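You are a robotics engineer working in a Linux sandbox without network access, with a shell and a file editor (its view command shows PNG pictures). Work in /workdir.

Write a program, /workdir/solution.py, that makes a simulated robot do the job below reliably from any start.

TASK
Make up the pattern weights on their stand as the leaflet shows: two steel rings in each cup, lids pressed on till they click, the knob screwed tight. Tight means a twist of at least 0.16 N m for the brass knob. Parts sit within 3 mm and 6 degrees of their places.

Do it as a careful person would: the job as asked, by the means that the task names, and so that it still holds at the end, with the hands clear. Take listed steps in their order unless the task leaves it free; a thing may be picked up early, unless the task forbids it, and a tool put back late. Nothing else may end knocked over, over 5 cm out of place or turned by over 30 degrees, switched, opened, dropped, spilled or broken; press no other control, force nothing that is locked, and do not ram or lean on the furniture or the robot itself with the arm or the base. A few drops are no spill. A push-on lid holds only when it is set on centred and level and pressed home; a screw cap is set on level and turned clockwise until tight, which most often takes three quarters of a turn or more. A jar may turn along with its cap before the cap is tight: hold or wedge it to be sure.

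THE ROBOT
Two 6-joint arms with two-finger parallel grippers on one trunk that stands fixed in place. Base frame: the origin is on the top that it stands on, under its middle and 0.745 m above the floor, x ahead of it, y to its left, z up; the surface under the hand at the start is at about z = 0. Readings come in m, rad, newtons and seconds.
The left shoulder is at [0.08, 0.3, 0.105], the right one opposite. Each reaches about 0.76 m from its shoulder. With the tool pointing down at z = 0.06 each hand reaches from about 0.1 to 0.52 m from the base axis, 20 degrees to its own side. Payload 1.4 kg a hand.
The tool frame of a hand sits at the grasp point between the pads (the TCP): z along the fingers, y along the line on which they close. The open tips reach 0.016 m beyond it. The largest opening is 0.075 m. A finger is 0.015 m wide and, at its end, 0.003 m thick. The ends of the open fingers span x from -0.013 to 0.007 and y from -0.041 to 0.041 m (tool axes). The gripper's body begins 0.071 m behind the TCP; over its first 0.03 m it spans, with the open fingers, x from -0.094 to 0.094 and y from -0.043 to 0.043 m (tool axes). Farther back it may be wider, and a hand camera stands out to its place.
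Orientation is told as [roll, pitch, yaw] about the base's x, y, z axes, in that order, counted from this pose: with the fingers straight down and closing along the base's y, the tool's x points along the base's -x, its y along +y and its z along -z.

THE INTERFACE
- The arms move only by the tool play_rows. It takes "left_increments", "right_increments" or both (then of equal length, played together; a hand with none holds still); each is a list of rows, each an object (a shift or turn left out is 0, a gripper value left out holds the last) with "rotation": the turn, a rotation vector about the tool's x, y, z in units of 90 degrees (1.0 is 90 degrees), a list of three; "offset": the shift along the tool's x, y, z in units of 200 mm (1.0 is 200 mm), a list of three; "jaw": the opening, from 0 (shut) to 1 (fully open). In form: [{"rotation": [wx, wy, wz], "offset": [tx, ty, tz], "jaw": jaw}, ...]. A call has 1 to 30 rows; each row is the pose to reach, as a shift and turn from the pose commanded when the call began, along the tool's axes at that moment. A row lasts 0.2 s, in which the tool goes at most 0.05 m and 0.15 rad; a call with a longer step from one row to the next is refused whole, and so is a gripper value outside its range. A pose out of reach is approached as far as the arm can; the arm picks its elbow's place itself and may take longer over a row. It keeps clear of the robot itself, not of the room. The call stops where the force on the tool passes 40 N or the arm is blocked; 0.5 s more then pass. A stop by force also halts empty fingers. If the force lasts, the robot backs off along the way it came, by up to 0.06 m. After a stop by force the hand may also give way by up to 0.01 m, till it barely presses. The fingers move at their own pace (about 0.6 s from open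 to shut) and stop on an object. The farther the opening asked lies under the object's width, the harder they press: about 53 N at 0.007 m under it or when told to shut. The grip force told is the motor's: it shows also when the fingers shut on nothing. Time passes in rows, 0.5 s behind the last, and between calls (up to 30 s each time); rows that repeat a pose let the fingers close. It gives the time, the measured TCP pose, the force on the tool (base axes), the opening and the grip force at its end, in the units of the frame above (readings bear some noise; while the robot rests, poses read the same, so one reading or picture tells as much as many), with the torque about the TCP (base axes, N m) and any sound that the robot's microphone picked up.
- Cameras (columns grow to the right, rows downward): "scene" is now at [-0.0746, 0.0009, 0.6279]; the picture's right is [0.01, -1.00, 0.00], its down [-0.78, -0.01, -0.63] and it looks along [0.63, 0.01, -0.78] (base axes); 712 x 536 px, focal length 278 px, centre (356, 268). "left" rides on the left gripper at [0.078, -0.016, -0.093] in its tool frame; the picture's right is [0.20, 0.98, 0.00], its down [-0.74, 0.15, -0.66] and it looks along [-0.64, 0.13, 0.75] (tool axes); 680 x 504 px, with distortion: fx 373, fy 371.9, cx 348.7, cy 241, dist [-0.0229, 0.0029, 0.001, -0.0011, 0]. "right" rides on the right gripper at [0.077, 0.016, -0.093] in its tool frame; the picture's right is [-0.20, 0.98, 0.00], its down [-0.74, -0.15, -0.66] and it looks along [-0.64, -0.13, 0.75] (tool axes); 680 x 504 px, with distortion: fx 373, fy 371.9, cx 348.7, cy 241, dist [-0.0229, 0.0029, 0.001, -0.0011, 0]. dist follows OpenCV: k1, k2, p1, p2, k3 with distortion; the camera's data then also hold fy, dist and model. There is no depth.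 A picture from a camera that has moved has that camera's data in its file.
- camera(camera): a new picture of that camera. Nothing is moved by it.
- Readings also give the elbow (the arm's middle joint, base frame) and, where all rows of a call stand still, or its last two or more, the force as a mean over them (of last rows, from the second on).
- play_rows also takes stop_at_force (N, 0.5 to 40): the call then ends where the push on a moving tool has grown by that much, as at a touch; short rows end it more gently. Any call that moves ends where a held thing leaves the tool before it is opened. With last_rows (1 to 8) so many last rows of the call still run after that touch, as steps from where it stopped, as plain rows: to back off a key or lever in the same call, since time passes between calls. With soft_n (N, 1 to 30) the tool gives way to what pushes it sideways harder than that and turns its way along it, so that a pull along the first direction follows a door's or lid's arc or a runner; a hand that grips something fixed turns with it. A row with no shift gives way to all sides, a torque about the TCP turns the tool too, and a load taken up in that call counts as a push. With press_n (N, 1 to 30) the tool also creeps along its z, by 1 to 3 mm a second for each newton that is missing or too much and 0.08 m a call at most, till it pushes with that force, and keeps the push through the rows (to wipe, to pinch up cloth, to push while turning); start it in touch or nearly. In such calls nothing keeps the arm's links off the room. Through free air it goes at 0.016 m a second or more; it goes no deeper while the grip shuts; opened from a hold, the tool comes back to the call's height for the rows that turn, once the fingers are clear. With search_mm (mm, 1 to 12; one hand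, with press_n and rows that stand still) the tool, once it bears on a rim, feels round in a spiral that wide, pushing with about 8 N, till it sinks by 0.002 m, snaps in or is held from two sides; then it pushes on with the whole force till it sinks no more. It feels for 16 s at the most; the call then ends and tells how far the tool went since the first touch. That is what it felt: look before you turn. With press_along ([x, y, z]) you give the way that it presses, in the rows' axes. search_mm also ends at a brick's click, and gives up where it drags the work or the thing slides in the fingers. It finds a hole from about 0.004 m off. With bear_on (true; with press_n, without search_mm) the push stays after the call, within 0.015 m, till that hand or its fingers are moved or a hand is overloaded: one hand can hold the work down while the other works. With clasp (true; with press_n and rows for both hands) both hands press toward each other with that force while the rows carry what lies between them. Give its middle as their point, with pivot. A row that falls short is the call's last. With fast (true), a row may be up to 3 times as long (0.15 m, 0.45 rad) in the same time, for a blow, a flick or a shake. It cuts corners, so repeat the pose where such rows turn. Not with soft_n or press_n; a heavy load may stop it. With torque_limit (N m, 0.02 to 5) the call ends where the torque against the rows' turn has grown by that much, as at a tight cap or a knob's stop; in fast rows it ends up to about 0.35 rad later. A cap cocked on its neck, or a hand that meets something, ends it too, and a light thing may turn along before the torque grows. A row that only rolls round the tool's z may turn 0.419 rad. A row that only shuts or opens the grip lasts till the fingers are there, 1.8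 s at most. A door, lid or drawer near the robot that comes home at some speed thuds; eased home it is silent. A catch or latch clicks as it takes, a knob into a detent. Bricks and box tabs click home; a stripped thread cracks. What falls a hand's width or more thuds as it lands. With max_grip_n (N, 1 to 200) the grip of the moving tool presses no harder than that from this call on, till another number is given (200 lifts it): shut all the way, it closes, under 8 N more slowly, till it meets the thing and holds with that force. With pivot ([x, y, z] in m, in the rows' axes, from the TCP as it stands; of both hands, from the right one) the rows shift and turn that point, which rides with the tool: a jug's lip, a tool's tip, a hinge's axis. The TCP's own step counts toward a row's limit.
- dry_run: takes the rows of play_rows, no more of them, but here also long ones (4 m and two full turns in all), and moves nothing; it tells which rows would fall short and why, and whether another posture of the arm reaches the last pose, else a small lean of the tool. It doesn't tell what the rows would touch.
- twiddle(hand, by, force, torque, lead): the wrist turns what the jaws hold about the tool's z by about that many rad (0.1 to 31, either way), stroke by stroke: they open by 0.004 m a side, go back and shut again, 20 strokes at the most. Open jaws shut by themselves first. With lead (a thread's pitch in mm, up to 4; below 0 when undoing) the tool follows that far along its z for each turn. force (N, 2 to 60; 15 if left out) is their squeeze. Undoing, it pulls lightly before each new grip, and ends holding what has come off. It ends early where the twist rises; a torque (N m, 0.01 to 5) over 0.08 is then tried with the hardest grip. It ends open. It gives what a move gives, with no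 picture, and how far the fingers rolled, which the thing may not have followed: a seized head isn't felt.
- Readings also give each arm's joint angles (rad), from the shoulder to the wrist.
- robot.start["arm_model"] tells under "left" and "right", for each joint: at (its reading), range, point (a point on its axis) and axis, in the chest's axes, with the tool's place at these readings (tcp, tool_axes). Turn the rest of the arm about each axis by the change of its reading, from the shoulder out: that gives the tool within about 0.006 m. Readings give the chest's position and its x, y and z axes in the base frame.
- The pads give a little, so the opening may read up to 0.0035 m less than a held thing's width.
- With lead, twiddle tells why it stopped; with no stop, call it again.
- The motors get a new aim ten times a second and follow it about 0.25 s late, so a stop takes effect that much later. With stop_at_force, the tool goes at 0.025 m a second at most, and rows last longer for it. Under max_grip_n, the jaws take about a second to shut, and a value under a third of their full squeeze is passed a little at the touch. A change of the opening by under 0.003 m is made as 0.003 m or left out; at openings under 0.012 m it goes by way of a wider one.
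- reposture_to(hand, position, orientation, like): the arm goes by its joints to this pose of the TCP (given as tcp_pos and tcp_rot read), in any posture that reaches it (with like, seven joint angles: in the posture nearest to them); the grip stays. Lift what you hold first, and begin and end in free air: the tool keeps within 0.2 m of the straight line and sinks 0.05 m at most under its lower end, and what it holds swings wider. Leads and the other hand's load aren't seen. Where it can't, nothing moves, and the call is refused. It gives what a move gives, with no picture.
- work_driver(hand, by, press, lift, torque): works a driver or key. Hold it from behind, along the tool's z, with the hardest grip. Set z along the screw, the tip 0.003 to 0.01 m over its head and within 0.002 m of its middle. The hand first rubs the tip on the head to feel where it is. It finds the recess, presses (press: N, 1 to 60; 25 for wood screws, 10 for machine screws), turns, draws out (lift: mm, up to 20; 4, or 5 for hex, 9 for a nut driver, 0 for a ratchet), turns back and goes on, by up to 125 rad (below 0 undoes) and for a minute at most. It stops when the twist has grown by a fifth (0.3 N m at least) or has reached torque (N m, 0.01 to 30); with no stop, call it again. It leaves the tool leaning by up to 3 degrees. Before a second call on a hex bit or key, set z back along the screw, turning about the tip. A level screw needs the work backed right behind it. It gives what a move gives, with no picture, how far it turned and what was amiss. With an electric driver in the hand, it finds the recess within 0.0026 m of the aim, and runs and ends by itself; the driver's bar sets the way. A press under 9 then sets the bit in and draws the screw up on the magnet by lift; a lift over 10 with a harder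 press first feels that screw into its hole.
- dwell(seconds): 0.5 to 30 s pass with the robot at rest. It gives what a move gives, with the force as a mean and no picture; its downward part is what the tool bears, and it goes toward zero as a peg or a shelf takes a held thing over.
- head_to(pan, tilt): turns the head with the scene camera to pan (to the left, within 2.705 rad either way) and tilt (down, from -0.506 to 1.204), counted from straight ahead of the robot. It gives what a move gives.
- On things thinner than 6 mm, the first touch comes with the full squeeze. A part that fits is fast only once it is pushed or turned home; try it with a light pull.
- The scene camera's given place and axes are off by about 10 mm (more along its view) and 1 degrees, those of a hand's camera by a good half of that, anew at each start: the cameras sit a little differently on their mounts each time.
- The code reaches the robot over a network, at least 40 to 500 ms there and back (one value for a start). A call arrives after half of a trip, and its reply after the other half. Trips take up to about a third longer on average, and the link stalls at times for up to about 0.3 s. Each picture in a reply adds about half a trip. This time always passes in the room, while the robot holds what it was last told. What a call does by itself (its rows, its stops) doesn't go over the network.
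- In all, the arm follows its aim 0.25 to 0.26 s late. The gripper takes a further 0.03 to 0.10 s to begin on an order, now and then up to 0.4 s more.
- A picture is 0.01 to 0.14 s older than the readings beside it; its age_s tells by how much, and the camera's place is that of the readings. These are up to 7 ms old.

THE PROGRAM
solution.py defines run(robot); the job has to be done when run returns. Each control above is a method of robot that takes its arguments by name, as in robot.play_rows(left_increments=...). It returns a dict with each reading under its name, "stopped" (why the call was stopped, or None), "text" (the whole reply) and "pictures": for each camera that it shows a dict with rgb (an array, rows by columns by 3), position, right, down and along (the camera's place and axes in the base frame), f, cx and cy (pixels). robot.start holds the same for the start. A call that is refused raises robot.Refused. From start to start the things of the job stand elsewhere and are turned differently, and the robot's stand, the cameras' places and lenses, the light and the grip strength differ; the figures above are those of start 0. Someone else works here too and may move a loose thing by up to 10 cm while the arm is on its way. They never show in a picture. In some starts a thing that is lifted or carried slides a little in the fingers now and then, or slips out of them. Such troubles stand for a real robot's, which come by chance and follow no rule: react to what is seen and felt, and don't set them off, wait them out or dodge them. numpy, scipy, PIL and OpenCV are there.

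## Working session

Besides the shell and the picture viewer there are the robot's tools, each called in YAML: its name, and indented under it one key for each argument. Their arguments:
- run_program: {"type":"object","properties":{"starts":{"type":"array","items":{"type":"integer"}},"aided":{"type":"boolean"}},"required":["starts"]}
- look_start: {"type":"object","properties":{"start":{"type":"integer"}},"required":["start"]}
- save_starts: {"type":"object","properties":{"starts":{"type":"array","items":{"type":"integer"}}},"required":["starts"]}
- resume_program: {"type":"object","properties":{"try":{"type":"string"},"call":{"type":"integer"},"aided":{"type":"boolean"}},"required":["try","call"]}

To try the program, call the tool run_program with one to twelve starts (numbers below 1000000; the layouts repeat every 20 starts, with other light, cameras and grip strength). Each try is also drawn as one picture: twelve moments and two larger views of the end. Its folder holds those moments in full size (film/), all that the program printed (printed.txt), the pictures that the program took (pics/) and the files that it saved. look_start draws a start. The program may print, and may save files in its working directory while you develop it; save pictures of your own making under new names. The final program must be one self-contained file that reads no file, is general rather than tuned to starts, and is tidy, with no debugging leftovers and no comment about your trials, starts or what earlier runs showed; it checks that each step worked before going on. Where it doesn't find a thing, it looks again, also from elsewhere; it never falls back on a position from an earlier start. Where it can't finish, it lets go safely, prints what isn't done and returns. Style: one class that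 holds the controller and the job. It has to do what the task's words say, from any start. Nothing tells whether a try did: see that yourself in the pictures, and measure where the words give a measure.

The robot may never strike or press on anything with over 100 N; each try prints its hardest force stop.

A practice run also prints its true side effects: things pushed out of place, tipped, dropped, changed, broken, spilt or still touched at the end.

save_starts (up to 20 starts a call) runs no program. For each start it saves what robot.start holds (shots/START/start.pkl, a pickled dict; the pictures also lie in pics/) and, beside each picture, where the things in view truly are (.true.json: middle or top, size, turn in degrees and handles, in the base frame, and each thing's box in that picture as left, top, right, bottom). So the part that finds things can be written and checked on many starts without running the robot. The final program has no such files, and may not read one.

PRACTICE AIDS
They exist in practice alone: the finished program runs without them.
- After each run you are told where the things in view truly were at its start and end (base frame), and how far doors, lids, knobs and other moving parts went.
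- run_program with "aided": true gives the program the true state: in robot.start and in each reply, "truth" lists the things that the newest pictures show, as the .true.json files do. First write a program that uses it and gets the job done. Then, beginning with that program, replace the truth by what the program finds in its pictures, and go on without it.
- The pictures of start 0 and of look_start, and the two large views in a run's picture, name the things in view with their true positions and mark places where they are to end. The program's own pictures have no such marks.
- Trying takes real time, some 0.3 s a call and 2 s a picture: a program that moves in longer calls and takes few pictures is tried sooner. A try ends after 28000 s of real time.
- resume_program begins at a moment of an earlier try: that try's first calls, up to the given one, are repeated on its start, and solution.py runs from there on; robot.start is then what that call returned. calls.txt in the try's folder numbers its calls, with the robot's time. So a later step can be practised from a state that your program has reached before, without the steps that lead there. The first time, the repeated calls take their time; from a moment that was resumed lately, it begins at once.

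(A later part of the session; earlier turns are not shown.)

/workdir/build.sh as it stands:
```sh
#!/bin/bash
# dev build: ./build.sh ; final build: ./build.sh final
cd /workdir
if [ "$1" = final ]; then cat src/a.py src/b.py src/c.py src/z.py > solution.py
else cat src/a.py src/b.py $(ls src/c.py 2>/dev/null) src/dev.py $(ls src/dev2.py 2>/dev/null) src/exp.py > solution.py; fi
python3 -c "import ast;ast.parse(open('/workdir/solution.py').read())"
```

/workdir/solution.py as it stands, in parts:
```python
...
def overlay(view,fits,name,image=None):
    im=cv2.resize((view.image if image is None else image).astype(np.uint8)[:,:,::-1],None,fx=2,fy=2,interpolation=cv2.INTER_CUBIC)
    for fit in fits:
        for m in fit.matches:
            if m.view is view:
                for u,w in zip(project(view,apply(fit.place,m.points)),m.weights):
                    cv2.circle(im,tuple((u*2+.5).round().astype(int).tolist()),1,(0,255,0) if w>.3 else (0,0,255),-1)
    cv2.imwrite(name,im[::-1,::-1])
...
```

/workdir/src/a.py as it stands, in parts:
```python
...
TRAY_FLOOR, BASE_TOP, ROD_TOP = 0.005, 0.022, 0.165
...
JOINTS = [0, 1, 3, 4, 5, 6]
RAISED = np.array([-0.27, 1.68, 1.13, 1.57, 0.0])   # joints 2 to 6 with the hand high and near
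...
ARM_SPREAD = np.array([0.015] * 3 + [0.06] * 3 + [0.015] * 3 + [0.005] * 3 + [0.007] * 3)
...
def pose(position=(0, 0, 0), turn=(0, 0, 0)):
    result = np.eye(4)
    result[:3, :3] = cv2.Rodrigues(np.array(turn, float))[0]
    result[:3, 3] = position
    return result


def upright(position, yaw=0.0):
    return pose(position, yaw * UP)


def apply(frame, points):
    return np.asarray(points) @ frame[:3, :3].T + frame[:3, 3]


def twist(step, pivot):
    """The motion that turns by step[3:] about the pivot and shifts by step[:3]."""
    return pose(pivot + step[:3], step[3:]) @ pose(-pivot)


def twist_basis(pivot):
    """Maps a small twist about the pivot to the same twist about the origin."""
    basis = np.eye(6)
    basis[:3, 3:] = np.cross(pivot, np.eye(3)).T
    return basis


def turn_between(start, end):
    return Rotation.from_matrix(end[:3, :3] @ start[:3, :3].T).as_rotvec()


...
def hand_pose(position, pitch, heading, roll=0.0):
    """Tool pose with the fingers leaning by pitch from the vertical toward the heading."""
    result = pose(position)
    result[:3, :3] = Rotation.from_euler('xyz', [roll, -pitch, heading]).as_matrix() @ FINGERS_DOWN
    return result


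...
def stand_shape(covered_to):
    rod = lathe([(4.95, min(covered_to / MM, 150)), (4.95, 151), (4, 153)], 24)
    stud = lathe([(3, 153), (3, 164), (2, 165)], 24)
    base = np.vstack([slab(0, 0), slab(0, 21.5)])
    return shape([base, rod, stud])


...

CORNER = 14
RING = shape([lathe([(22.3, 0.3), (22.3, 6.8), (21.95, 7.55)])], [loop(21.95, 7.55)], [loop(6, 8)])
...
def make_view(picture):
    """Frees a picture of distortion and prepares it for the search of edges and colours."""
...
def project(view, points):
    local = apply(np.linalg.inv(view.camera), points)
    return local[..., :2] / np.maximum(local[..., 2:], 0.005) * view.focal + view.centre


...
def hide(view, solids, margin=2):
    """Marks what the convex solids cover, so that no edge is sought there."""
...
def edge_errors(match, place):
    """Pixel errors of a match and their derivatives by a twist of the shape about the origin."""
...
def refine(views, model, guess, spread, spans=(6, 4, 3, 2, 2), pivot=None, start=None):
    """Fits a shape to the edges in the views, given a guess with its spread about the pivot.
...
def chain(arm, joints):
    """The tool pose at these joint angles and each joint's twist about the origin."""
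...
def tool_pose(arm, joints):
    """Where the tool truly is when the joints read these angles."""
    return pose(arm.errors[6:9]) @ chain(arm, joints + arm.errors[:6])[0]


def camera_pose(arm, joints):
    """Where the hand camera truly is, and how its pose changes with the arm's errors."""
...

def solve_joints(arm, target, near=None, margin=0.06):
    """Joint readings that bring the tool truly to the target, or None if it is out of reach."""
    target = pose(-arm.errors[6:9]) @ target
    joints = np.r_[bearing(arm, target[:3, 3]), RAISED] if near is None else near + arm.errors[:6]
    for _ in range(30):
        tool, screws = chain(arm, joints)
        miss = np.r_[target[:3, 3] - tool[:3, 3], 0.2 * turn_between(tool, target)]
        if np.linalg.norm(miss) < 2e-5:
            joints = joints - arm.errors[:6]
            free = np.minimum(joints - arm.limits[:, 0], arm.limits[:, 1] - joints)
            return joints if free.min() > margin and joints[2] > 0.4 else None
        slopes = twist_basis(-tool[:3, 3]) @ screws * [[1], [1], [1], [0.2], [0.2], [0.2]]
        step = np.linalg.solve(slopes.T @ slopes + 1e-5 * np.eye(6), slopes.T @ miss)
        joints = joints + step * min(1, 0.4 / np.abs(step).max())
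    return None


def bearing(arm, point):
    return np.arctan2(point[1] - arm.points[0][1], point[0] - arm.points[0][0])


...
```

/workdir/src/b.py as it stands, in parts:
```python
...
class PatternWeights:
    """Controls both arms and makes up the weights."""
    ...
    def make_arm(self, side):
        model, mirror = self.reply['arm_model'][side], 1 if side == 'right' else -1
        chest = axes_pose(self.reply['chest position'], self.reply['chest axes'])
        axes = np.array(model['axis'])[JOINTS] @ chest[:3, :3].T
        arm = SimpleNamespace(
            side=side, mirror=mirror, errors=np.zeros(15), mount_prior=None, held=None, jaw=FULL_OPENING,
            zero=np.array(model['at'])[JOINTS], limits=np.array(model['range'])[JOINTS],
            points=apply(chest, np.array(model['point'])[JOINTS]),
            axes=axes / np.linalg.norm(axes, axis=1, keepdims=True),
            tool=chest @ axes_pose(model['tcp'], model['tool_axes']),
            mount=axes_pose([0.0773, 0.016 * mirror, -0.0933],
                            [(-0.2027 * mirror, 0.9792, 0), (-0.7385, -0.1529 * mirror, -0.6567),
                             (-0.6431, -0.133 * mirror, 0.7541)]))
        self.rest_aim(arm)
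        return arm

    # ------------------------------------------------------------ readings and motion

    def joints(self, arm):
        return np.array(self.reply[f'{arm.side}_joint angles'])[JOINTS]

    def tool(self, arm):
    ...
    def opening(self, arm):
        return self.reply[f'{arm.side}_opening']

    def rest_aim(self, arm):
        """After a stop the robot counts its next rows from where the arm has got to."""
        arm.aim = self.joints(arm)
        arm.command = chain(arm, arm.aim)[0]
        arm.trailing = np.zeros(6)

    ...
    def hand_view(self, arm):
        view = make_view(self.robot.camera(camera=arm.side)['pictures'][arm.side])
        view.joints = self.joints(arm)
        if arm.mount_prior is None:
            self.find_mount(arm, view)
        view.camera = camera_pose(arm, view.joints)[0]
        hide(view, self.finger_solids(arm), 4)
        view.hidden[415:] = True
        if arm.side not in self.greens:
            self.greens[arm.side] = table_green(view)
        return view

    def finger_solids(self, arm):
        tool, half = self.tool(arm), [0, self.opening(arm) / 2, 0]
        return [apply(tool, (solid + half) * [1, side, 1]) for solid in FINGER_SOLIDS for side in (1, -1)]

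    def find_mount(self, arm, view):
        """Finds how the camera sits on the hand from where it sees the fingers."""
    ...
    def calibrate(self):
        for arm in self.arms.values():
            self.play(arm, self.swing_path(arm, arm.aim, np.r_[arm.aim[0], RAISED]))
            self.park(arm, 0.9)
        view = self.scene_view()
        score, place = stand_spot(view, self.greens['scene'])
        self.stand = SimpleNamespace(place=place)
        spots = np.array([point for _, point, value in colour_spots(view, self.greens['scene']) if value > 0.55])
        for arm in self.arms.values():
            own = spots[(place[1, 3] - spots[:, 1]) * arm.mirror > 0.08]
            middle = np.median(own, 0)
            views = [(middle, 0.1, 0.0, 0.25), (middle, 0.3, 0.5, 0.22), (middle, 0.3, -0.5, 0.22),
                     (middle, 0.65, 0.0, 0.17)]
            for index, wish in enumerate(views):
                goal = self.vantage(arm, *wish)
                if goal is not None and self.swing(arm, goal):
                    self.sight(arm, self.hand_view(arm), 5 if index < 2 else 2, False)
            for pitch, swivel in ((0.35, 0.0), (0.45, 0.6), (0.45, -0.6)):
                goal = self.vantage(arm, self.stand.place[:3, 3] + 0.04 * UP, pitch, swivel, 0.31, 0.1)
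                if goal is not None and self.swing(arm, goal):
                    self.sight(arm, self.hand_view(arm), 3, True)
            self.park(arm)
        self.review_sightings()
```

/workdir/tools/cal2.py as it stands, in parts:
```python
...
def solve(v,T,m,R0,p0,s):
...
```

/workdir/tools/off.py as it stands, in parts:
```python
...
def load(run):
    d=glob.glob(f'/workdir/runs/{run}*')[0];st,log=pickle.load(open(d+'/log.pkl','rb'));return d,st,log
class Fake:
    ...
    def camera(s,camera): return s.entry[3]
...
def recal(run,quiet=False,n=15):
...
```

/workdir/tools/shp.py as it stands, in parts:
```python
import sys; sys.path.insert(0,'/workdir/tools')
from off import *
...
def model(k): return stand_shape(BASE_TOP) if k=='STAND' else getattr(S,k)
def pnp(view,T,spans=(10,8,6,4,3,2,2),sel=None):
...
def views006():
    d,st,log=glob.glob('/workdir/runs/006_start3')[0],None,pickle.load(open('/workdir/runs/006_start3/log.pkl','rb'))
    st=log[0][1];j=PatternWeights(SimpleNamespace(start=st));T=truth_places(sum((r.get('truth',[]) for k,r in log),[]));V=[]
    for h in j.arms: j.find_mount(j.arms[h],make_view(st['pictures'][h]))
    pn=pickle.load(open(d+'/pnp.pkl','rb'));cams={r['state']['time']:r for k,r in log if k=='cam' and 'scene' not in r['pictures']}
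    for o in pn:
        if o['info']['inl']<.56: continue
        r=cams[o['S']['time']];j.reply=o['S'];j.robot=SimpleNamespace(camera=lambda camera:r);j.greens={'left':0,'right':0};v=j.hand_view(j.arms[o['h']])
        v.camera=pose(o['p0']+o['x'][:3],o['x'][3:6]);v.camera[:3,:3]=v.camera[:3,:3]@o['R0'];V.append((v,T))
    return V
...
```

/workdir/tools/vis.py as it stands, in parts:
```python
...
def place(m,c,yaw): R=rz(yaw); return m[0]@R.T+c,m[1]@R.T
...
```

```bash
cd /workdir && cat > tools/err.py <<'E'
import sys; sys.path.insert(0,'/workdir/tools')
from shp import *
np.set_printoptions(precision=2)
log=pickle.load(open('/workdir/runs/006_start3/log.pkl','rb'));st=log[0][1];j=PatternWeights(SimpleNamespace(start=st))
for h in j.arms: j.find_mount(j.arms[h],make_view(st['pictures'][h]))
V=views006();gos=[r for k,r in log if k!='cam'];D={'left':[],'right':[]}
for v,T in V:
    ms,q=pnp(v,T,(6,4,3,2,2),lambda k,m:np.full(len(m.points),k not in('KNOB','CUSHION')))
    if q<.7: continue
    c=v.camera[:3,3];e,J=map(np.concatenate,zip(*(edge_errors(m,P) for k,P,m in ms)));J=J@twist_basis(c);C=np.linalg.inv(J.T@J/6)
    for h,arm in j.arms.items():
        i=[i for i,g in enumerate(gos) if np.allclose(np.array(g[h+'_joint angles'])[JOINTS],v.joints,atol=1e-6)]
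        if i:
            sg=np.zeros(6)
            for a,b in zip(gos[:i[0]],gos[1:i[0]+1]): sg=np.clip(sg+(np.array(b[h+'_joint angles'])-a[h+'_joint angles'])[JOINTS]/.005,-1,1)
            D[h].append((v.joints,v.camera,C,sg));break
pickle.dump((j.arms,D),open('/workdir/my/err.pkl','wb'))
E
python3 tools/err.py; cat > tools/err2.py <<'E'
import sys; sys.path.insert(0,'/workdir/tools')
from off import *
from scipy.optimize import least_squares
np.set_printoptions(precision=2)
arms,D=pickle.load(open(sys.argv[1] if sys.argv[1:] else '/workdir/my/err.pkl','rb'))
def grav(arm,q):
    T,S=chain(arm,q);frame=np.eye(4);P=[]
    for point,axis,ch in zip(arm.points,arm.axes,q-arm.zero):
        P.append(apply(frame,point));frame=frame@twist(np.r_[0,0,0,axis*ch],point)
    ms=[(1,(P[1]+P[2])/2,1.2),(2,(P[2]+P[3])/2,1.0),(3,P[4],.4),(4,P[5],.4),(5,apply(T,[-.04,0,-.1]),.7)]
    return np.array([sum(np.cross(c-P[k],[0,0,-9.81*m])@S[3:,k] for i,c,m in ms if i>=k) for k in range(6)])
for h,arm in arms.items():
  m0=arm.errors[9:].copy();G=[grav(arm,d[0]) for d in D[h]];print(h,len(G),'sd',np.median([np.sqrt(np.diag(d[2])) for d in D[h]],0)*1e3)
  F={'back':lambda d,g:d[3],'flex':lambda d,g:g*[0,.2,.2,1,1,1],'sgnflex':lambda d,g:np.tanh(g/.05)*[0,0,0,1,1,1],'gain':lambda d,g:d[0]-arm.zero,'sin':lambda d,g:np.sin(d[0])-np.sin(arm.zero),'cos':lambda d,g:np.cos(d[0])-np.cos(arm.zero)}
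  for names in([],['back'],['flex'],['sgnflex'],['gain'],['sin','cos'],['back','flex'],['back','gain'],['back','flex','sin','cos']):
    def raw(x):
        o=[]
        for d,g in zip(D[h],G):
            arm.errors=x[:15].copy();arm.errors[9:]+=m0
            for k,n in enumerate(names): arm.errors[:6]+=x[15+6*k:21+6*k]*F[n](d,g)
            c=camera_pose(arm,d[0])[0];o.append(np.r_[d[1][:3,3]-c[:3,3],turn_between(c,d[1])])
        return np.array(o)
    W=[np.linalg.cholesky(np.linalg.inv(d[2]+np.diag([.0004**2]*3+[.001**2]*3))).T for d in D[h]]
    pr=np.r_[ARM_SPREAD[:9],[.001]*3,[.006]*3,[.03]*6*len(names)]
    r=least_squares(lambda x:np.r_[np.concatenate([w@e for w,e in zip(W,raw(x))]),x/pr],np.zeros(len(pr)),x_scale=pr,max_nfev=5)
    print(' ',names,'chi %.1f'%(2*r.cost/len(G)),raw(r.x).std(0)*1e3,'\n       ',np.degrees(r.x[:6]),np.degrees(r.x[15:]))
E
python3 tools/err2.py
```

```text
left 20 sd [0.39 0.41 0.3  1.7  2.37 1.09]
  [] chi 23.6 [0.66 1.14 1.68 3.4  4.19 3.54] 
        [0.1  0.2  0.04 1.21 0.11 1.04] []
  ['back'] chi 20.1 [0.7  1.03 1.61 3.35 4.16 3.21] 
        [ 0.12  0.32 -0.29  1.43  0.06  1.05] [-0.08 -0.12 -0.03 -0.06 -0.01 -0.05]
  ['flex'] chi 18.3 [0.82 1.04 1.58 3.64 5.56 3.42] 
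        [ 0.1  -0.64 -1.87  0.95  0.22  0.98] [0.   0.82 1.85 0.49 0.8  0.13]
  ['sgnflex'] chi 23.5 [0.66 1.14 1.68 3.4  4.18 3.45] 
        [0.11 0.19 0.06 0.6  0.12 1.05] [ 0.   -0.    0.    0.59 -0.    2.66]
  ['gain'] chi 18.7 [0.85 0.99 1.57 3.71 5.31 3.36] 
        [ 0.08 -0.47  0.98  0.7   0.22  0.99] [ 0.04 -0.8  -1.07 -1.11 -0.1  -0.1 ]
  ['sin', 'cos'] chi 17.8 [0.87 0.97 1.54 3.59 5.4  3.36] 
        [ 0.16 -0.87  0.62  1.    0.26  0.99] [-0.65 -1.19  0.65 -1.03  0.31 -0.09 -1.17  2.73  0.83  0.7   0.25  0.17]
  ['back', 'flex'] chi 15.3 [0.84 0.98 1.52 3.55 5.57 3.01] 
        [ 0.12 -0.46 -1.93  1.11  0.18  1.  ] [-0.09 -0.11 -0.02 -0.03 -0.01 -0.04  0.    0.78  1.69  0.48  1.19  0.06]
  ['back', 'gain'] chi 15.8 [0.85 0.91 1.55 3.7  5.19 3.1 ] 
        [ 0.02 -0.27  0.47  1.23  0.19  0.97] [-0.12 -0.08 -0.   -0.04  0.01 -0.    0.25 -0.51 -0.93 -1.13 -0.47 -0.01]
  ['back', 'flex', 'sin', 'cos'] chi 13.5 [0.9  0.93 1.41 3.46 6.1  3.04] 
        [ 0.01 -0.48 -0.74 -0.06  0.26  1.01] [-0.13 -0.05  0.   -0.04  0.01 -0.   -0.    0.26  2.06  0.61 -0.6   0.04  0.6  -0.58  0.68  0.01  0.56 -0.06  0.57  0.77  0.51 -0.25  0.82  0.25]
right 22 sd [0.75 0.73 0.6  2.53 3.81 2.01]
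  [] chi 24.7 [1.4  1.36 1.6  5.45 7.13 4.66] 
        [ 0.07  0.09 -0.02 -1.46 -0.9  -3.14] []
  ['back'] chi 21.8 [1.36 1.26 1.59 5.59 7.13 4.58] 
        [ 0.05  0.21 -0.33 -1.18 -0.88 -3.17] [-0.1  -0.08 -0.05 -0.05 -0.03  0.02]
  ['flex'] chi 21.1 [1.24 1.3  1.59 5.83 5.86 4.59] 
        [ 0.03 -0.17 -1.73 -1.4  -0.82 -3.26] [-0.    0.14  1.32  0.41 -0.29  0.05]
  ['sgnflex'] chi 24.2 [1.38 1.34 1.61 5.47 7.07 4.57] 
        [ 0.05  0.06 -0.1  -1.88 -0.89 -3.17] [ 0.    0.   -0.    0.37 -0.21  1.3 ]
  ['gain'] chi 20.4 [1.07 1.29 1.57 5.85 5.59 4.6 ] 
        [ 0.04 -0.99  0.76 -1.88 -0.83 -3.22] [ 0.1  -1.34 -0.98 -0.84  0.52 -0.09]
  ['sin', 'cos'] chi 19.3 [1.06 1.27 1.58 5.91 5.44 4.82] 
        [-0.06 -0.91 -0.06 -1.48 -0.8  -3.23] [-0.5  -1.36  2.46 -1.42 -0.05 -0.03 -1.57 -0.45  0.05  0.25 -0.36  0.04]
  ['back', 'flex'] chi 18.8 [1.22 1.24 1.56 5.84 5.95 4.53] 
        [ 0.02 -0.02 -1.62 -1.38 -0.83 -3.26] [-0.1  -0.06 -0.05 -0.02 -0.04  0.02 -0.    0.11  1.22  0.42  0.43  0.05]
  ['back', 'gain'] chi 18.1 [1.03 1.24 1.55 5.86 5.73 4.74] 
        [ 0.01 -0.95  0.61 -1.6  -0.84 -3.22] [-0.11  0.   -0.01 -0.02 -0.05  0.01  0.13 -1.46 -1.03 -0.84  0.14 -0.01]
  ['back', 'flex', 'sin', 'cos'] chi 15.0 [1.11 1.21 1.52 5.96 5.8  4.44] 
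        [-0.05 -0.02 -0.2  -3.72 -0.79 -3.29] [-0.1   0.01 -0.03 -0.04 -0.05 -0.    0.   -0.02  1.94  1.49  0.36  0.03 -0.07 -0.33  2.67 -0.47  0.61 -0.03 -0.46 -1.74 -0.68 -2.5  -0.05  0.14]
```

```bash
cd /workdir && cat > tools/err3.py <<'E'
import sys; sys.path.insert(0,'/workdir/tools')
from shp import *
np.set_printoptions(precision=2)
log=pickle.load(open('/workdir/runs/006_start3/log.pkl','rb'));st=log[0][1];j=PatternWeights(SimpleNamespace(start=st))
for h in j.arms: j.find_mount(j.arms[h],make_view(st['pictures'][h]))
V=views006();gos=[r for k,r in log if k!='cam'];D={'left':[],'right':[]}
for v,T in V:
    ms,q=pnp(v,T,(6,4,3,2,2),lambda k,m:np.full(len(m.points),k not in('KNOB','CUSHION')))
    if q<.7: continue
    for k,P,m in ms: m.weights=m.weights*(np.abs(edge_errors(m,P)[0])<1.5)
    for h,arm in j.arms.items():
        if any(np.allclose(np.array(g[h+'_joint angles'])[JOINTS],v.joints,atol=1e-6) for g in gos): D[h].append((v,ms));break
for h,arm in j.arms.items():
    m0=arm.errors[9:].copy();f0=D[h][0][0].focal.copy();c0=D[h][0][0].centre.copy();print(h,f0,c0)
    def raw(x,split=False):
        o=[];arm.errors=x[:15].copy();arm.errors[9:]+=m0
        for i,(v,ms) in enumerate(D[h]):
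            v.camera=camera_pose(arm,v.joints)[0];v.focal=f0*(1+x[15]+x[16]*np.array([1,-1]));v.centre=c0+x[17:19]
            e=[]
            for k,P,m in ms:
                u=project(v,apply(P,m.points));r=(u-v.centre)/v.focal;u=u+x[19]*(r**2).sum(1,keepdims=True)*r*v.focal
                e.append((((m.pixels-u)*m.normals).sum(1))[m.weights>.5])
            o.append(np.concatenate(e))
        return o if split else np.concatenate(o)
    for free in(1e-3,1):
        pr=np.r_[ARM_SPREAD[:9],[.001]*3,[.006]*3,np.array([.02,.005,4,4,.02])*free]
        r=least_squares(lambda x:np.r_[raw(x)/5,x/pr],np.zeros(len(pr)),x_scale=pr,max_nfev=6)
        print(' rms %.2f'%raw(r.x).std(),np.degrees(r.x[:6]),r.x[6:15]*1e3,r.x[15:]*[100,100,1,1,100],'\n   ',np.array([np.sqrt((e**2).mean()) for e in raw(r.x,True)]))
E
python3 tools/err3.py
```

```text
left [373.  371.9] [348.7 241. ]
 rms 1.49 [0.52 0.48 0.82 0.41 0.26 1.37] [ 6.61  1.93  4.25 -0.5   0.07 -1.79 -6.55  5.54 -0.23] [ 0.  0. -0. -0. -0.] 
    [1.19 1.08 0.87 1.31 1.02 1.25 1.67 2.1  1.57 0.99 1.58 1.11 1.77 1.38 1.4  1.2  2.45 3.02 1.49 1.42]
 rms 1.45 [0.56 0.46 1.18 0.04 0.31 1.4 ] [ 6.68  1.89  5.64 -1.42  0.19 -2.68 -4.81  7.56 -0.16] [-0.26  0.48 -0.76  0.45 -0.11] 
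    [1.25 1.   0.84 1.3  1.06 1.28 1.67 2.15 1.46 0.93 1.56 1.13 1.55 1.26 1.46 1.14 2.39 2.87 1.49 1.35]
right [373.  371.9] [348.7 241. ]
 rms 1.53 [ 0.3   0.38 -0.02 -1.47 -0.94 -2.93] [-5.   -1.73  1.23 -1.16  1.16 -2.49 14.05  7.84 -6.32] [-0.  0. -0. -0. -0.] 
    [1.17 1.5  1.16 1.12 1.39 1.12 1.12 2.43 1.48 0.95 2.22 1.44 1.77 2.01 0.87 0.78 0.83 1.57 2.5  1.35 1.68 1.44]
 rms 1.47 [ 0.3   0.49  0.53 -2.08 -0.91 -2.94] [-4.99 -1.55  4.09 -3.22  0.6  -1.93 12.88 14.22 -5.19] [-0.95  0.54 -0.49 -1.36 -0.37] 
    [1.06 1.41 1.16 1.07 1.41 1.06 0.97 2.38 1.33 0.92 2.21 1.42 1.59 1.78 0.8  0.88 1.08 1.57 2.29 1.3  1.81 1.35]
```

```bash
cd /workdir && python3 - <<'E'
import sys; sys.path.insert(0,'/workdir/tools')
from off import *
d,st,log=load('010');j=PatternWeights(SimpleNamespace(start=st));ref={}
print(log[1][3].keys(),log[1][3]['text'][:300])
for h in j.arms: ref[h]=np.linalg.inv(chain(j.arms[h],j.joints(j.arms[h]))[0])@make_view(st['pictures'][h]).camera
for n,k,kw,r,last in log[1:]:
    h=kw['camera'];j.reply=last;A=chain(j.arms[h],j.joints(j.arms[h]))[0]@ref[h];B=make_view(r['pictures'][h]).camera
    print(n,h,(B[:3,3]-A[:3,3])*1e3,turn_between(A,B)*1e3,r['pictures'][h].get('age_s'))
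E
```

```text
dict_keys(['stopped', 'text', 'taken', 'truth', 'pictures']) taken
7 left [-0.2  0.3  0.1] [-1.5 -1.7 -1.7] 0.037
9 left [-0.3  0.1  0.1] [ 1.3 -0.8 -1.7] 0.04
11 left [ 0.5 -0.1  0.2] [-2.  -0.3  0.9] 0.024
13 left [-0.2 -0.1  0.1] [ 2.8 -3.   0.3] 0.029
15 left [ 0.8 -0.2  0.1] [-1.4 -0.7 -0.3] 0.025
17 left [ 0.8  0.1 -0.2] [ 1.3 -1.7 -0.2] 0.038
19 left [ 1.  -0.5 -0.1] [-0.9  1.9  0.3] 0.043
22 right [-0.2  0.3 -0.8] [-1.7  2.9  0.4] 0.046
24 right [-0.4  0.3 -0.3] [-0.2  0.  -2.1] 0.034
26 right [-0.1  0.1 -0. ] [ 0.2  2.4 -0.7] 0.048
28 right [ 0.5 -0.  -0.3] [ 2.  -2.4 -0.5] 0.019
30 right [-0.7  0.4 -0.2] [ 0.4 -0.1 -1.2] 0.029
32 right [-1.  -0.   0.3] [ 0.8 -1.5 -3.1] 0.042
34 right [-0.5  0.8  0.3] [-0.  -0.5  0.7] 0.047
```

```bash
cd /workdir && python3 - <<'E'
s=open('src/b.py').read()
s=s.replace("""    def joints(self, arm):
        return np.array(self.reply[f'{arm.side}_joint angles'])[JOINTS]
""","""    def read_pose(self, arm):
        roll, pitch, yaw = self.reply[f'{arm.side}_tcp_rot']
        return hand_pose(self.reply[f'{arm.side}_tcp_pos'], -pitch, yaw, roll)

    def joints(self, arm, read_pose=None):
        \"\"\"The joint readings, made finer by the tool pose that was read with them.\"\"\"
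        target = self.read_pose(arm) if read_pose is None else read_pose
        joints = np.array(self.reply[f'{arm.side}_joint angles'])[JOINTS]
        return joints + joint_step(arm, joints, target)[0]
""")
s=s.replace("""        self.rest_aim(arm)
        return arm
""","""        arm.told_mount = np.linalg.inv(self.read_pose(arm)) @ make_view(self.reply['pictures'][side]).camera
        self.rest_aim(arm)
        return arm
""")
s=s.replace("view.joints = self.joints(arm)\n","view.joints = self.joints(arm, view.camera @ np.linalg.inv(arm.told_mount))\n        view.tool = tool_pose(arm, view.joints)\n")
s=s.replace("hide(view, self.finger_solids(arm), 4)","hide(view, self.finger_solids(arm, view.tool), 4)")
s=s.replace("""    def finger_solids(self, arm):
        tool, half = self.tool(arm), [0, self.opening(arm) / 2, 0]""","""    def finger_solids(self, arm, tool):
        half = [0, self.opening(arm) / 2, 0]""")
open('src/b.py','w').write(s)
s=open('src/a.py').read()
a=s.index("def solve_joints");b=s.index("def bearing")
s=s[:a]+'''def joint_step(arm, joints, target):
    """A step of the joints toward a pose of the bare chain, and the size of the miss before it."""
    tool, screws = chain(arm, joints)
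    miss = np.r_[target[:3, 3] - tool[:3, 3], 0.2 * turn_between(tool, target)]
    slopes = twist_basis(-tool[:3, 3]) @ screws * [[1], [1], [1], [0.2], [0.2], [0.2]]
    return np.linalg.solve(slopes.T @ slopes + 1e-5 * np.eye(6), slopes.T @ miss), np.linalg.norm(miss)


def solve_joints(arm, target, near=None, margin=0.06):
    """Joint readings that bring the tool truly to the target, or None if it is out of reach."""
    target = pose(-arm.errors[6:9]) @ target
    joints = np.r_[bearing(arm, target[:3, 3]), RAISED] if near is None else near + arm.errors[:6]
    for _ in range(30):
        step, miss = joint_step(arm, joints, target)
        if miss < 2e-5:
            joints = joints - arm.errors[:6]
            free = np.minimum(joints - arm.limits[:, 0], arm.limits[:, 1] - joints)
            return joints if free.min() > margin and joints[2] > 0.4 else None
        joints = joints + step * min(1, 0.4 / np.abs(step).max())
    return None


'''+s[b:]
open('src/a.py','w').write(s)
E
./build.sh; python3 tools/off.py 010 | tail -8 | cut -c1-900
cat > tools/shp2.py <<'E'
import sys; sys.path.insert(0,'/workdir/tools')
from off import *
import solution as S
j,f,log=recal('010',True);ims=[]
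for s in j.sightings:
    for t,m in s.pairs:
        if t is j.stand:
            fit=refine([s.view],stand_shape(BASE_TOP),t.place,[.005]*3+[.02]*3,(4,3,2,2));overlay(s.view,[fit],'/workdir/my/x.png');im=cv2.imread('/workdir/my/x.png')
            u=(np.array([1360,1008])-2*project(s.view,t.place[:3,3])).astype(int);ims.append(cv2.getRectSubPix(im,(760,400),(float(u[0]),float(u[1]))))
cv2.imwrite('/workdir/my/t.png',np.vstack([np.hstack(ims[:2]),np.hstack(ims[-2:])]))
E
python3 tools/shp2.py
```

```text
[34]   map ring [ 352.3 -237.5] [-4.7 -2.5] -22.8
[34]   map knob [ 243.6 -367.3] [-2.4 -3.3] -21.7
[34]   map weight stand [337.8  37.7] [-0.2 -0.3] 0.6
5 [ 0.9 -0.2 -0.4 -1.6 -7.8 -4.4];5 [-0.2 -0.1  0.2 -3.3  1.1  1.9];5 [-0.4 -0.2  0.2 -3.4  5.1  1. ];5 [-0.2  0.5  0.4 -2.5 -0.2  1.7];1 [ 0.2  0.3 -0.1  3.6 -2.6  2.7];1 [-0.1  0.  -0.   0.6 -3.4  0.5];1 [-0.1 -0.3 -0.2  2.4 -2.1 -1.3];7 [ 0.4 -0.3  0.5 -1.9 -4.5  0.5];5 [-0.1  0.4 -0.2  4.9  1.5  3.5];4 [-0.2  0.3  0.   4.2 -0.6 -2.3];5 [-0.1 -0.3  0.1  4.2 -5.  -3.2];1 [ 0.3  0.1 -0.3 -4.  -2.6 -3. ];1 [ 0.1 -0.   0.  -1.2 -1.6 -1.4];1 [-0.4 -0.1 -0.2 -6.1 -0.2  1.8];
 [-0.2  0.4  1.6  0.7  2.  -1.8] [ 4.7 -3.4  7.3  0.1  0.5  1.8 -2.8 -4.9 10.6]

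 [-0.6  0.1  1.8  3.5  0.9 -1.2] [19.4  2.4  3.7 -3.2 -2.7  0.5 -9.2  1.   3.5]
10.792929410934448
```

View /workdir/my/t.png

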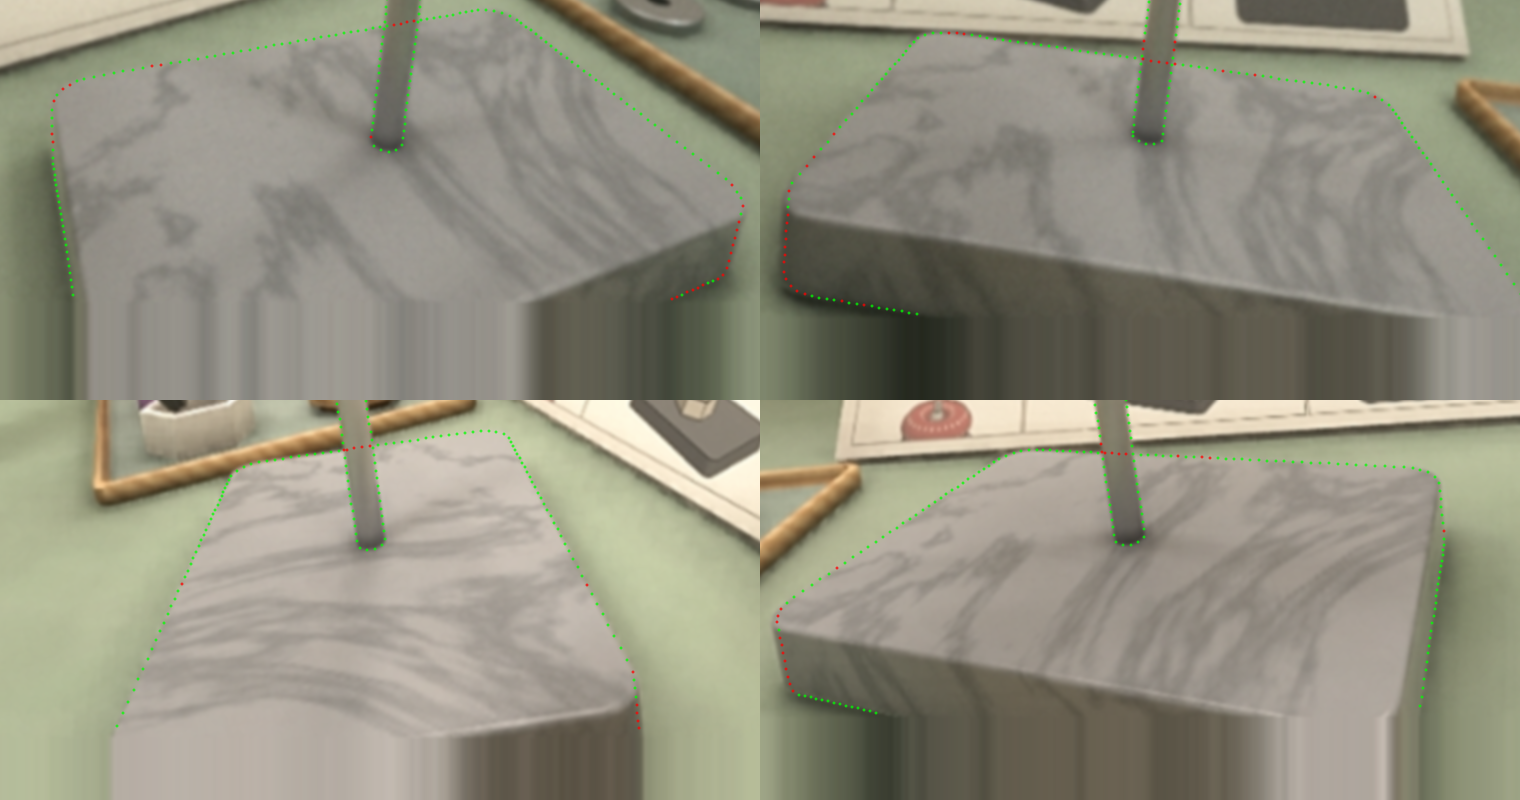

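```bash
cd /workdir && sed -i 's/^CORNER = 14/CORNER = 10/; s/return shape(\[base, rod, stud\])/return shape([base, rod, stud], [slab(0.3, 21.7)])/; s/slab(0, 21.5)\]/slab(0, 21.8)]/' src/a.py && sed -i 's/swivel, 0.31, 0.1)/swivel, 0.31, 0.22)/' src/b.py && ./build.sh && cat > tools/err3.py <<'E'
import sys; sys.path.insert(0,'/workdir/tools')
from shp import *
np.set_printoptions(precision=2)
log=pickle.load(open('/workdir/runs/006_start3/log.pkl','rb'));st=log[0][1];j=PatternWeights(SimpleNamespace(start=st))
for h in j.arms: j.find_mount(j.arms[h],make_view(st['pictures'][h]))
V=views006();gos=[r for k,r in log if k!='cam'];D={'left':[],'right':[]};T=V[0][1]
def grav(arm,q):
    T,S=chain(arm,q);frame=np.eye(4);P=[]
    for point,axis,ch in zip(arm.points,arm.axes,q-arm.zero):
        P.append(apply(frame,point));frame=frame@twist(np.r_[0,0,0,axis*ch],point)
    ms=[(1,(P[1]+P[2])/2,1.2),(2,(P[2]+P[3])/2,1.0),(3,P[4],.4),(4,P[5],.4),(5,apply(T,[-.04,0,-.1]),.7)]
    return np.array([sum(np.cross(c-P[k],[0,0,-9.81*m])@S[3:,k] for i,c,m in ms if i>=k) for k in range(6)])
for v,_ in V:
    ms,q=pnp(v,T,(6,4,3,2,2),lambda k,m:np.full(len(m.points),k not in('KNOB','CUSHION')))
    if q<.7: continue
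    M=[]
    for k,P,m in ms:
        f=refine([v],model(k),P,[.001]*3+[.005]*3,(3,2,2))
        if f.quality>.7: M.append(([i for i,t in enumerate(T) if t[1] is P][0],f.matches[0]))
    for h,arm in j.arms.items():
        i=[i for i,g in enumerate(gos) if np.allclose(np.array(g[h+'_joint angles'])[JOINTS],v.joints,atol=8e-3)]
        if i:
            sg=np.zeros(6)
            for a,b in zip(gos[:i[0]],gos[1:i[0]+1]): sg=np.clip(sg+(np.array(b[h+'_joint angles'])-a[h+'_joint angles'])[JOINTS]/.005,-1,1)
            D[h].append((v,M,sg,grav(arm,v.joints)));break
for h,arm in j.arms.items():
  m0=arm.errors[9:].copy();G=np.array([d[3] for d in D[h]]);print(h,len(G),'torque',G.mean(0),G.std(0))
  F={'back':lambda d:d[2],'flex':lambda d:d[3]-G.mean(0),'sgn':lambda d:np.tanh(d[3]/.05)*[0,1,0,1,1,1],'gain':lambda d:d[0].joints-arm.zero,'sin':lambda d:np.sin(2*d[0].joints)-np.sin(2*arm.zero),'cos':lambda d:np.cos(2*d[0].joints)-np.cos(2*arm.zero)}
  for names in([],['back'],['flex'],['gain'],['back','flex'],['back','gain'],['back','flex','sgn'],['back','flex','gain'],['back','flex','gain','sin','cos']):
    n=15+6*len(names);pr=np.r_[ARM_SPREAD[:9],[.001]*3,[.006]*3,[.03]*6*len(names),[.0004,.0004,.005]*len(T)];x=np.zeros(len(pr))
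    for it in range(4):
        H=np.diag(pr**-2.);g=-x/pr**2;ss=sw=0
        for d in D[h]:
            v=d[0];arm.errors=x[:15].copy();arm.errors[9:]+=m0;fs=[F[k](d) for k in names]
            for k,f in enumerate(fs): arm.errors[:6]+=x[15+6*k:21+6*k]*f
            v.camera,B=camera_pose(arm,v.joints);B=np.hstack([B]+[B[:,:6]*f for f in fs])
            for i,m in d[1]:
                y=x[n+3*i:n+3*i+3];P=pose([*y[:2],0])@T[i][1]@upright((0,0,0),y[2]);e,J=edge_errors(m,P);b=np.zeros((6,len(x)));b[:,:n]=-B;b[:,n+3*i:n+3*i+3]=twist_basis(P[:3,3])[:,[0,1,5]]
                J=J@b;w=m.weights/4;H+=J.T@(J*w[:,None]);g+=J.T@(w*e);ss+=(w*e*e).sum();sw+=w.sum()
        x+=np.linalg.solve(H,g)
    print(' ',names,'rms %.3f'%np.sqrt(ss/sw),np.degrees(x[:6]),np.degrees(x[15:n]) if len(names)<4 else '')
E
python3 tools/err3.py
```

```text
left 19 torque [ 0.    4.62  5.45  0.52 -0.01 -0.  ] [0.   0.94 0.28 0.29 0.07 0.  ]
  [] rms 1.139 [0.22 0.26 0.93 0.28 0.23 1.88] []
  ['back'] rms 0.638 [0.29 0.58 0.06 0.95 0.24 1.53] [-0.18 -0.05 -0.02 -0.03 -0.06 -0.04]
  ['flex'] rms 0.979 [0.21 0.12 0.39 0.75 0.29 1.75] [ 0.    0.03  0.09  0.37 -0.56  0.15]
  ['gain'] rms 0.987 [ 0.34  0.06 -0.14  1.01  0.29  1.75] [-0.15 -0.18 -0.1  -0.5   0.48 -0.18]
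  ['back', 'flex'] rms 0.580 [ 0.26  0.44 -0.09  1.2   0.26  1.46] [-0.17 -0.04 -0.02 -0.02 -0.06 -0.03  0.    0.01  0.03  0.48  1.08  0.25]
  ['back', 'gain'] rms 0.596 [ 0.2   0.46 -0.74  1.76  0.26  1.49] [-0.17 -0.04 -0.02 -0.02 -0.06 -0.01  0.13  0.25  0.01 -0.61 -0.29 -0.02]
  ['back', 'flex', 'sgn'] rms 0.565 [ 0.3   0.1  -0.01 -2.26  0.28  1.51] [-0.17 -0.03 -0.02 -0.02 -0.05 -0.02  0.    0.01  0.05  0.46  1.98  0.22  0.    0.4   0.    3.3  -0.18  4.35]
  ['back', 'flex', 'gain'] rms 0.566 [0.2  0.79 1.06 0.29 0.24 1.48] [-0.17 -0.03 -0.02 -0.03 -0.06 -0.03  0.   -0.07  0.11  1.08  2.09  0.23  0.06  0.59  0.11  1.05  0.48 -0.03]
  ['back', 'flex', 'gain', 'sin', 'cos'] rms 0.506 [ 0.25 -1.62  0.22  0.5   0.32  1.26] 
right 22 torque [ 0.    4.6   5.44  0.52  0.   -0.  ] [0.   1.   0.27 0.28 0.07 0.  ]
  [] rms 1.051 [ 0.11  0.05  0.69 -1.99 -0.93 -2.92] []
  ['back'] rms 0.844 [ 0.06  0.49 -0.13 -1.39 -0.9  -3.12] [-0.1  -0.02 -0.   -0.03 -0.04  0.01]
  ['flex'] rms 0.998 [ 0.05  0.1   0.36 -1.76 -0.91 -2.88] [ 0.    0.04  0.19  0.11 -0.28 -0.14]
  ['gain'] rms 0.986 [ 0.18 -0.55  1.48 -2.69 -0.86 -2.72] [-0.13 -0.91 -0.61 -0.34  0.39 -0.17]
  ['back', 'flex'] rms 0.831 [ 0.04  0.41 -0.06 -1.43 -0.9  -2.95] [-0.09 -0.01 -0.   -0.01 -0.04  0.    0.    0.03  0.14  0.13  0.39 -0.05]
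  ['back', 'gain'] rms 0.818 [ 0.13 -0.1   0.89 -2.25 -0.87 -2.84] [-0.09  0.    0.   -0.02 -0.04  0.02 -0.12 -0.95 -0.52 -0.1   0.24 -0.08]
  ['back', 'flex', 'sgn'] rms 0.830 [ 0.04  0.08 -0.05 -2.78 -0.9  -2.94] [-0.09 -0.01 -0.   -0.01 -0.04  0.    0.    0.03  0.13  0.14  0.41 -0.04  0.    0.33  0.    1.33  0.   -0.88]
  ['back', 'flex', 'gain'] rms 0.787 [ 0.11  0.68  2.52 -3.67 -0.85 -1.77] [-0.09  0.   -0.   -0.02 -0.04  0.01  0.   -0.    0.42  1.11  0.5  -0.03 -0.15  0.08  0.13  2.21  0.12 -0.09]
  ['back', 'flex', 'gain', 'sin', 'cos'] rms 0.738 [ 0.07 -0.49  1.28 -2.44 -0.88 -2.55] 
```

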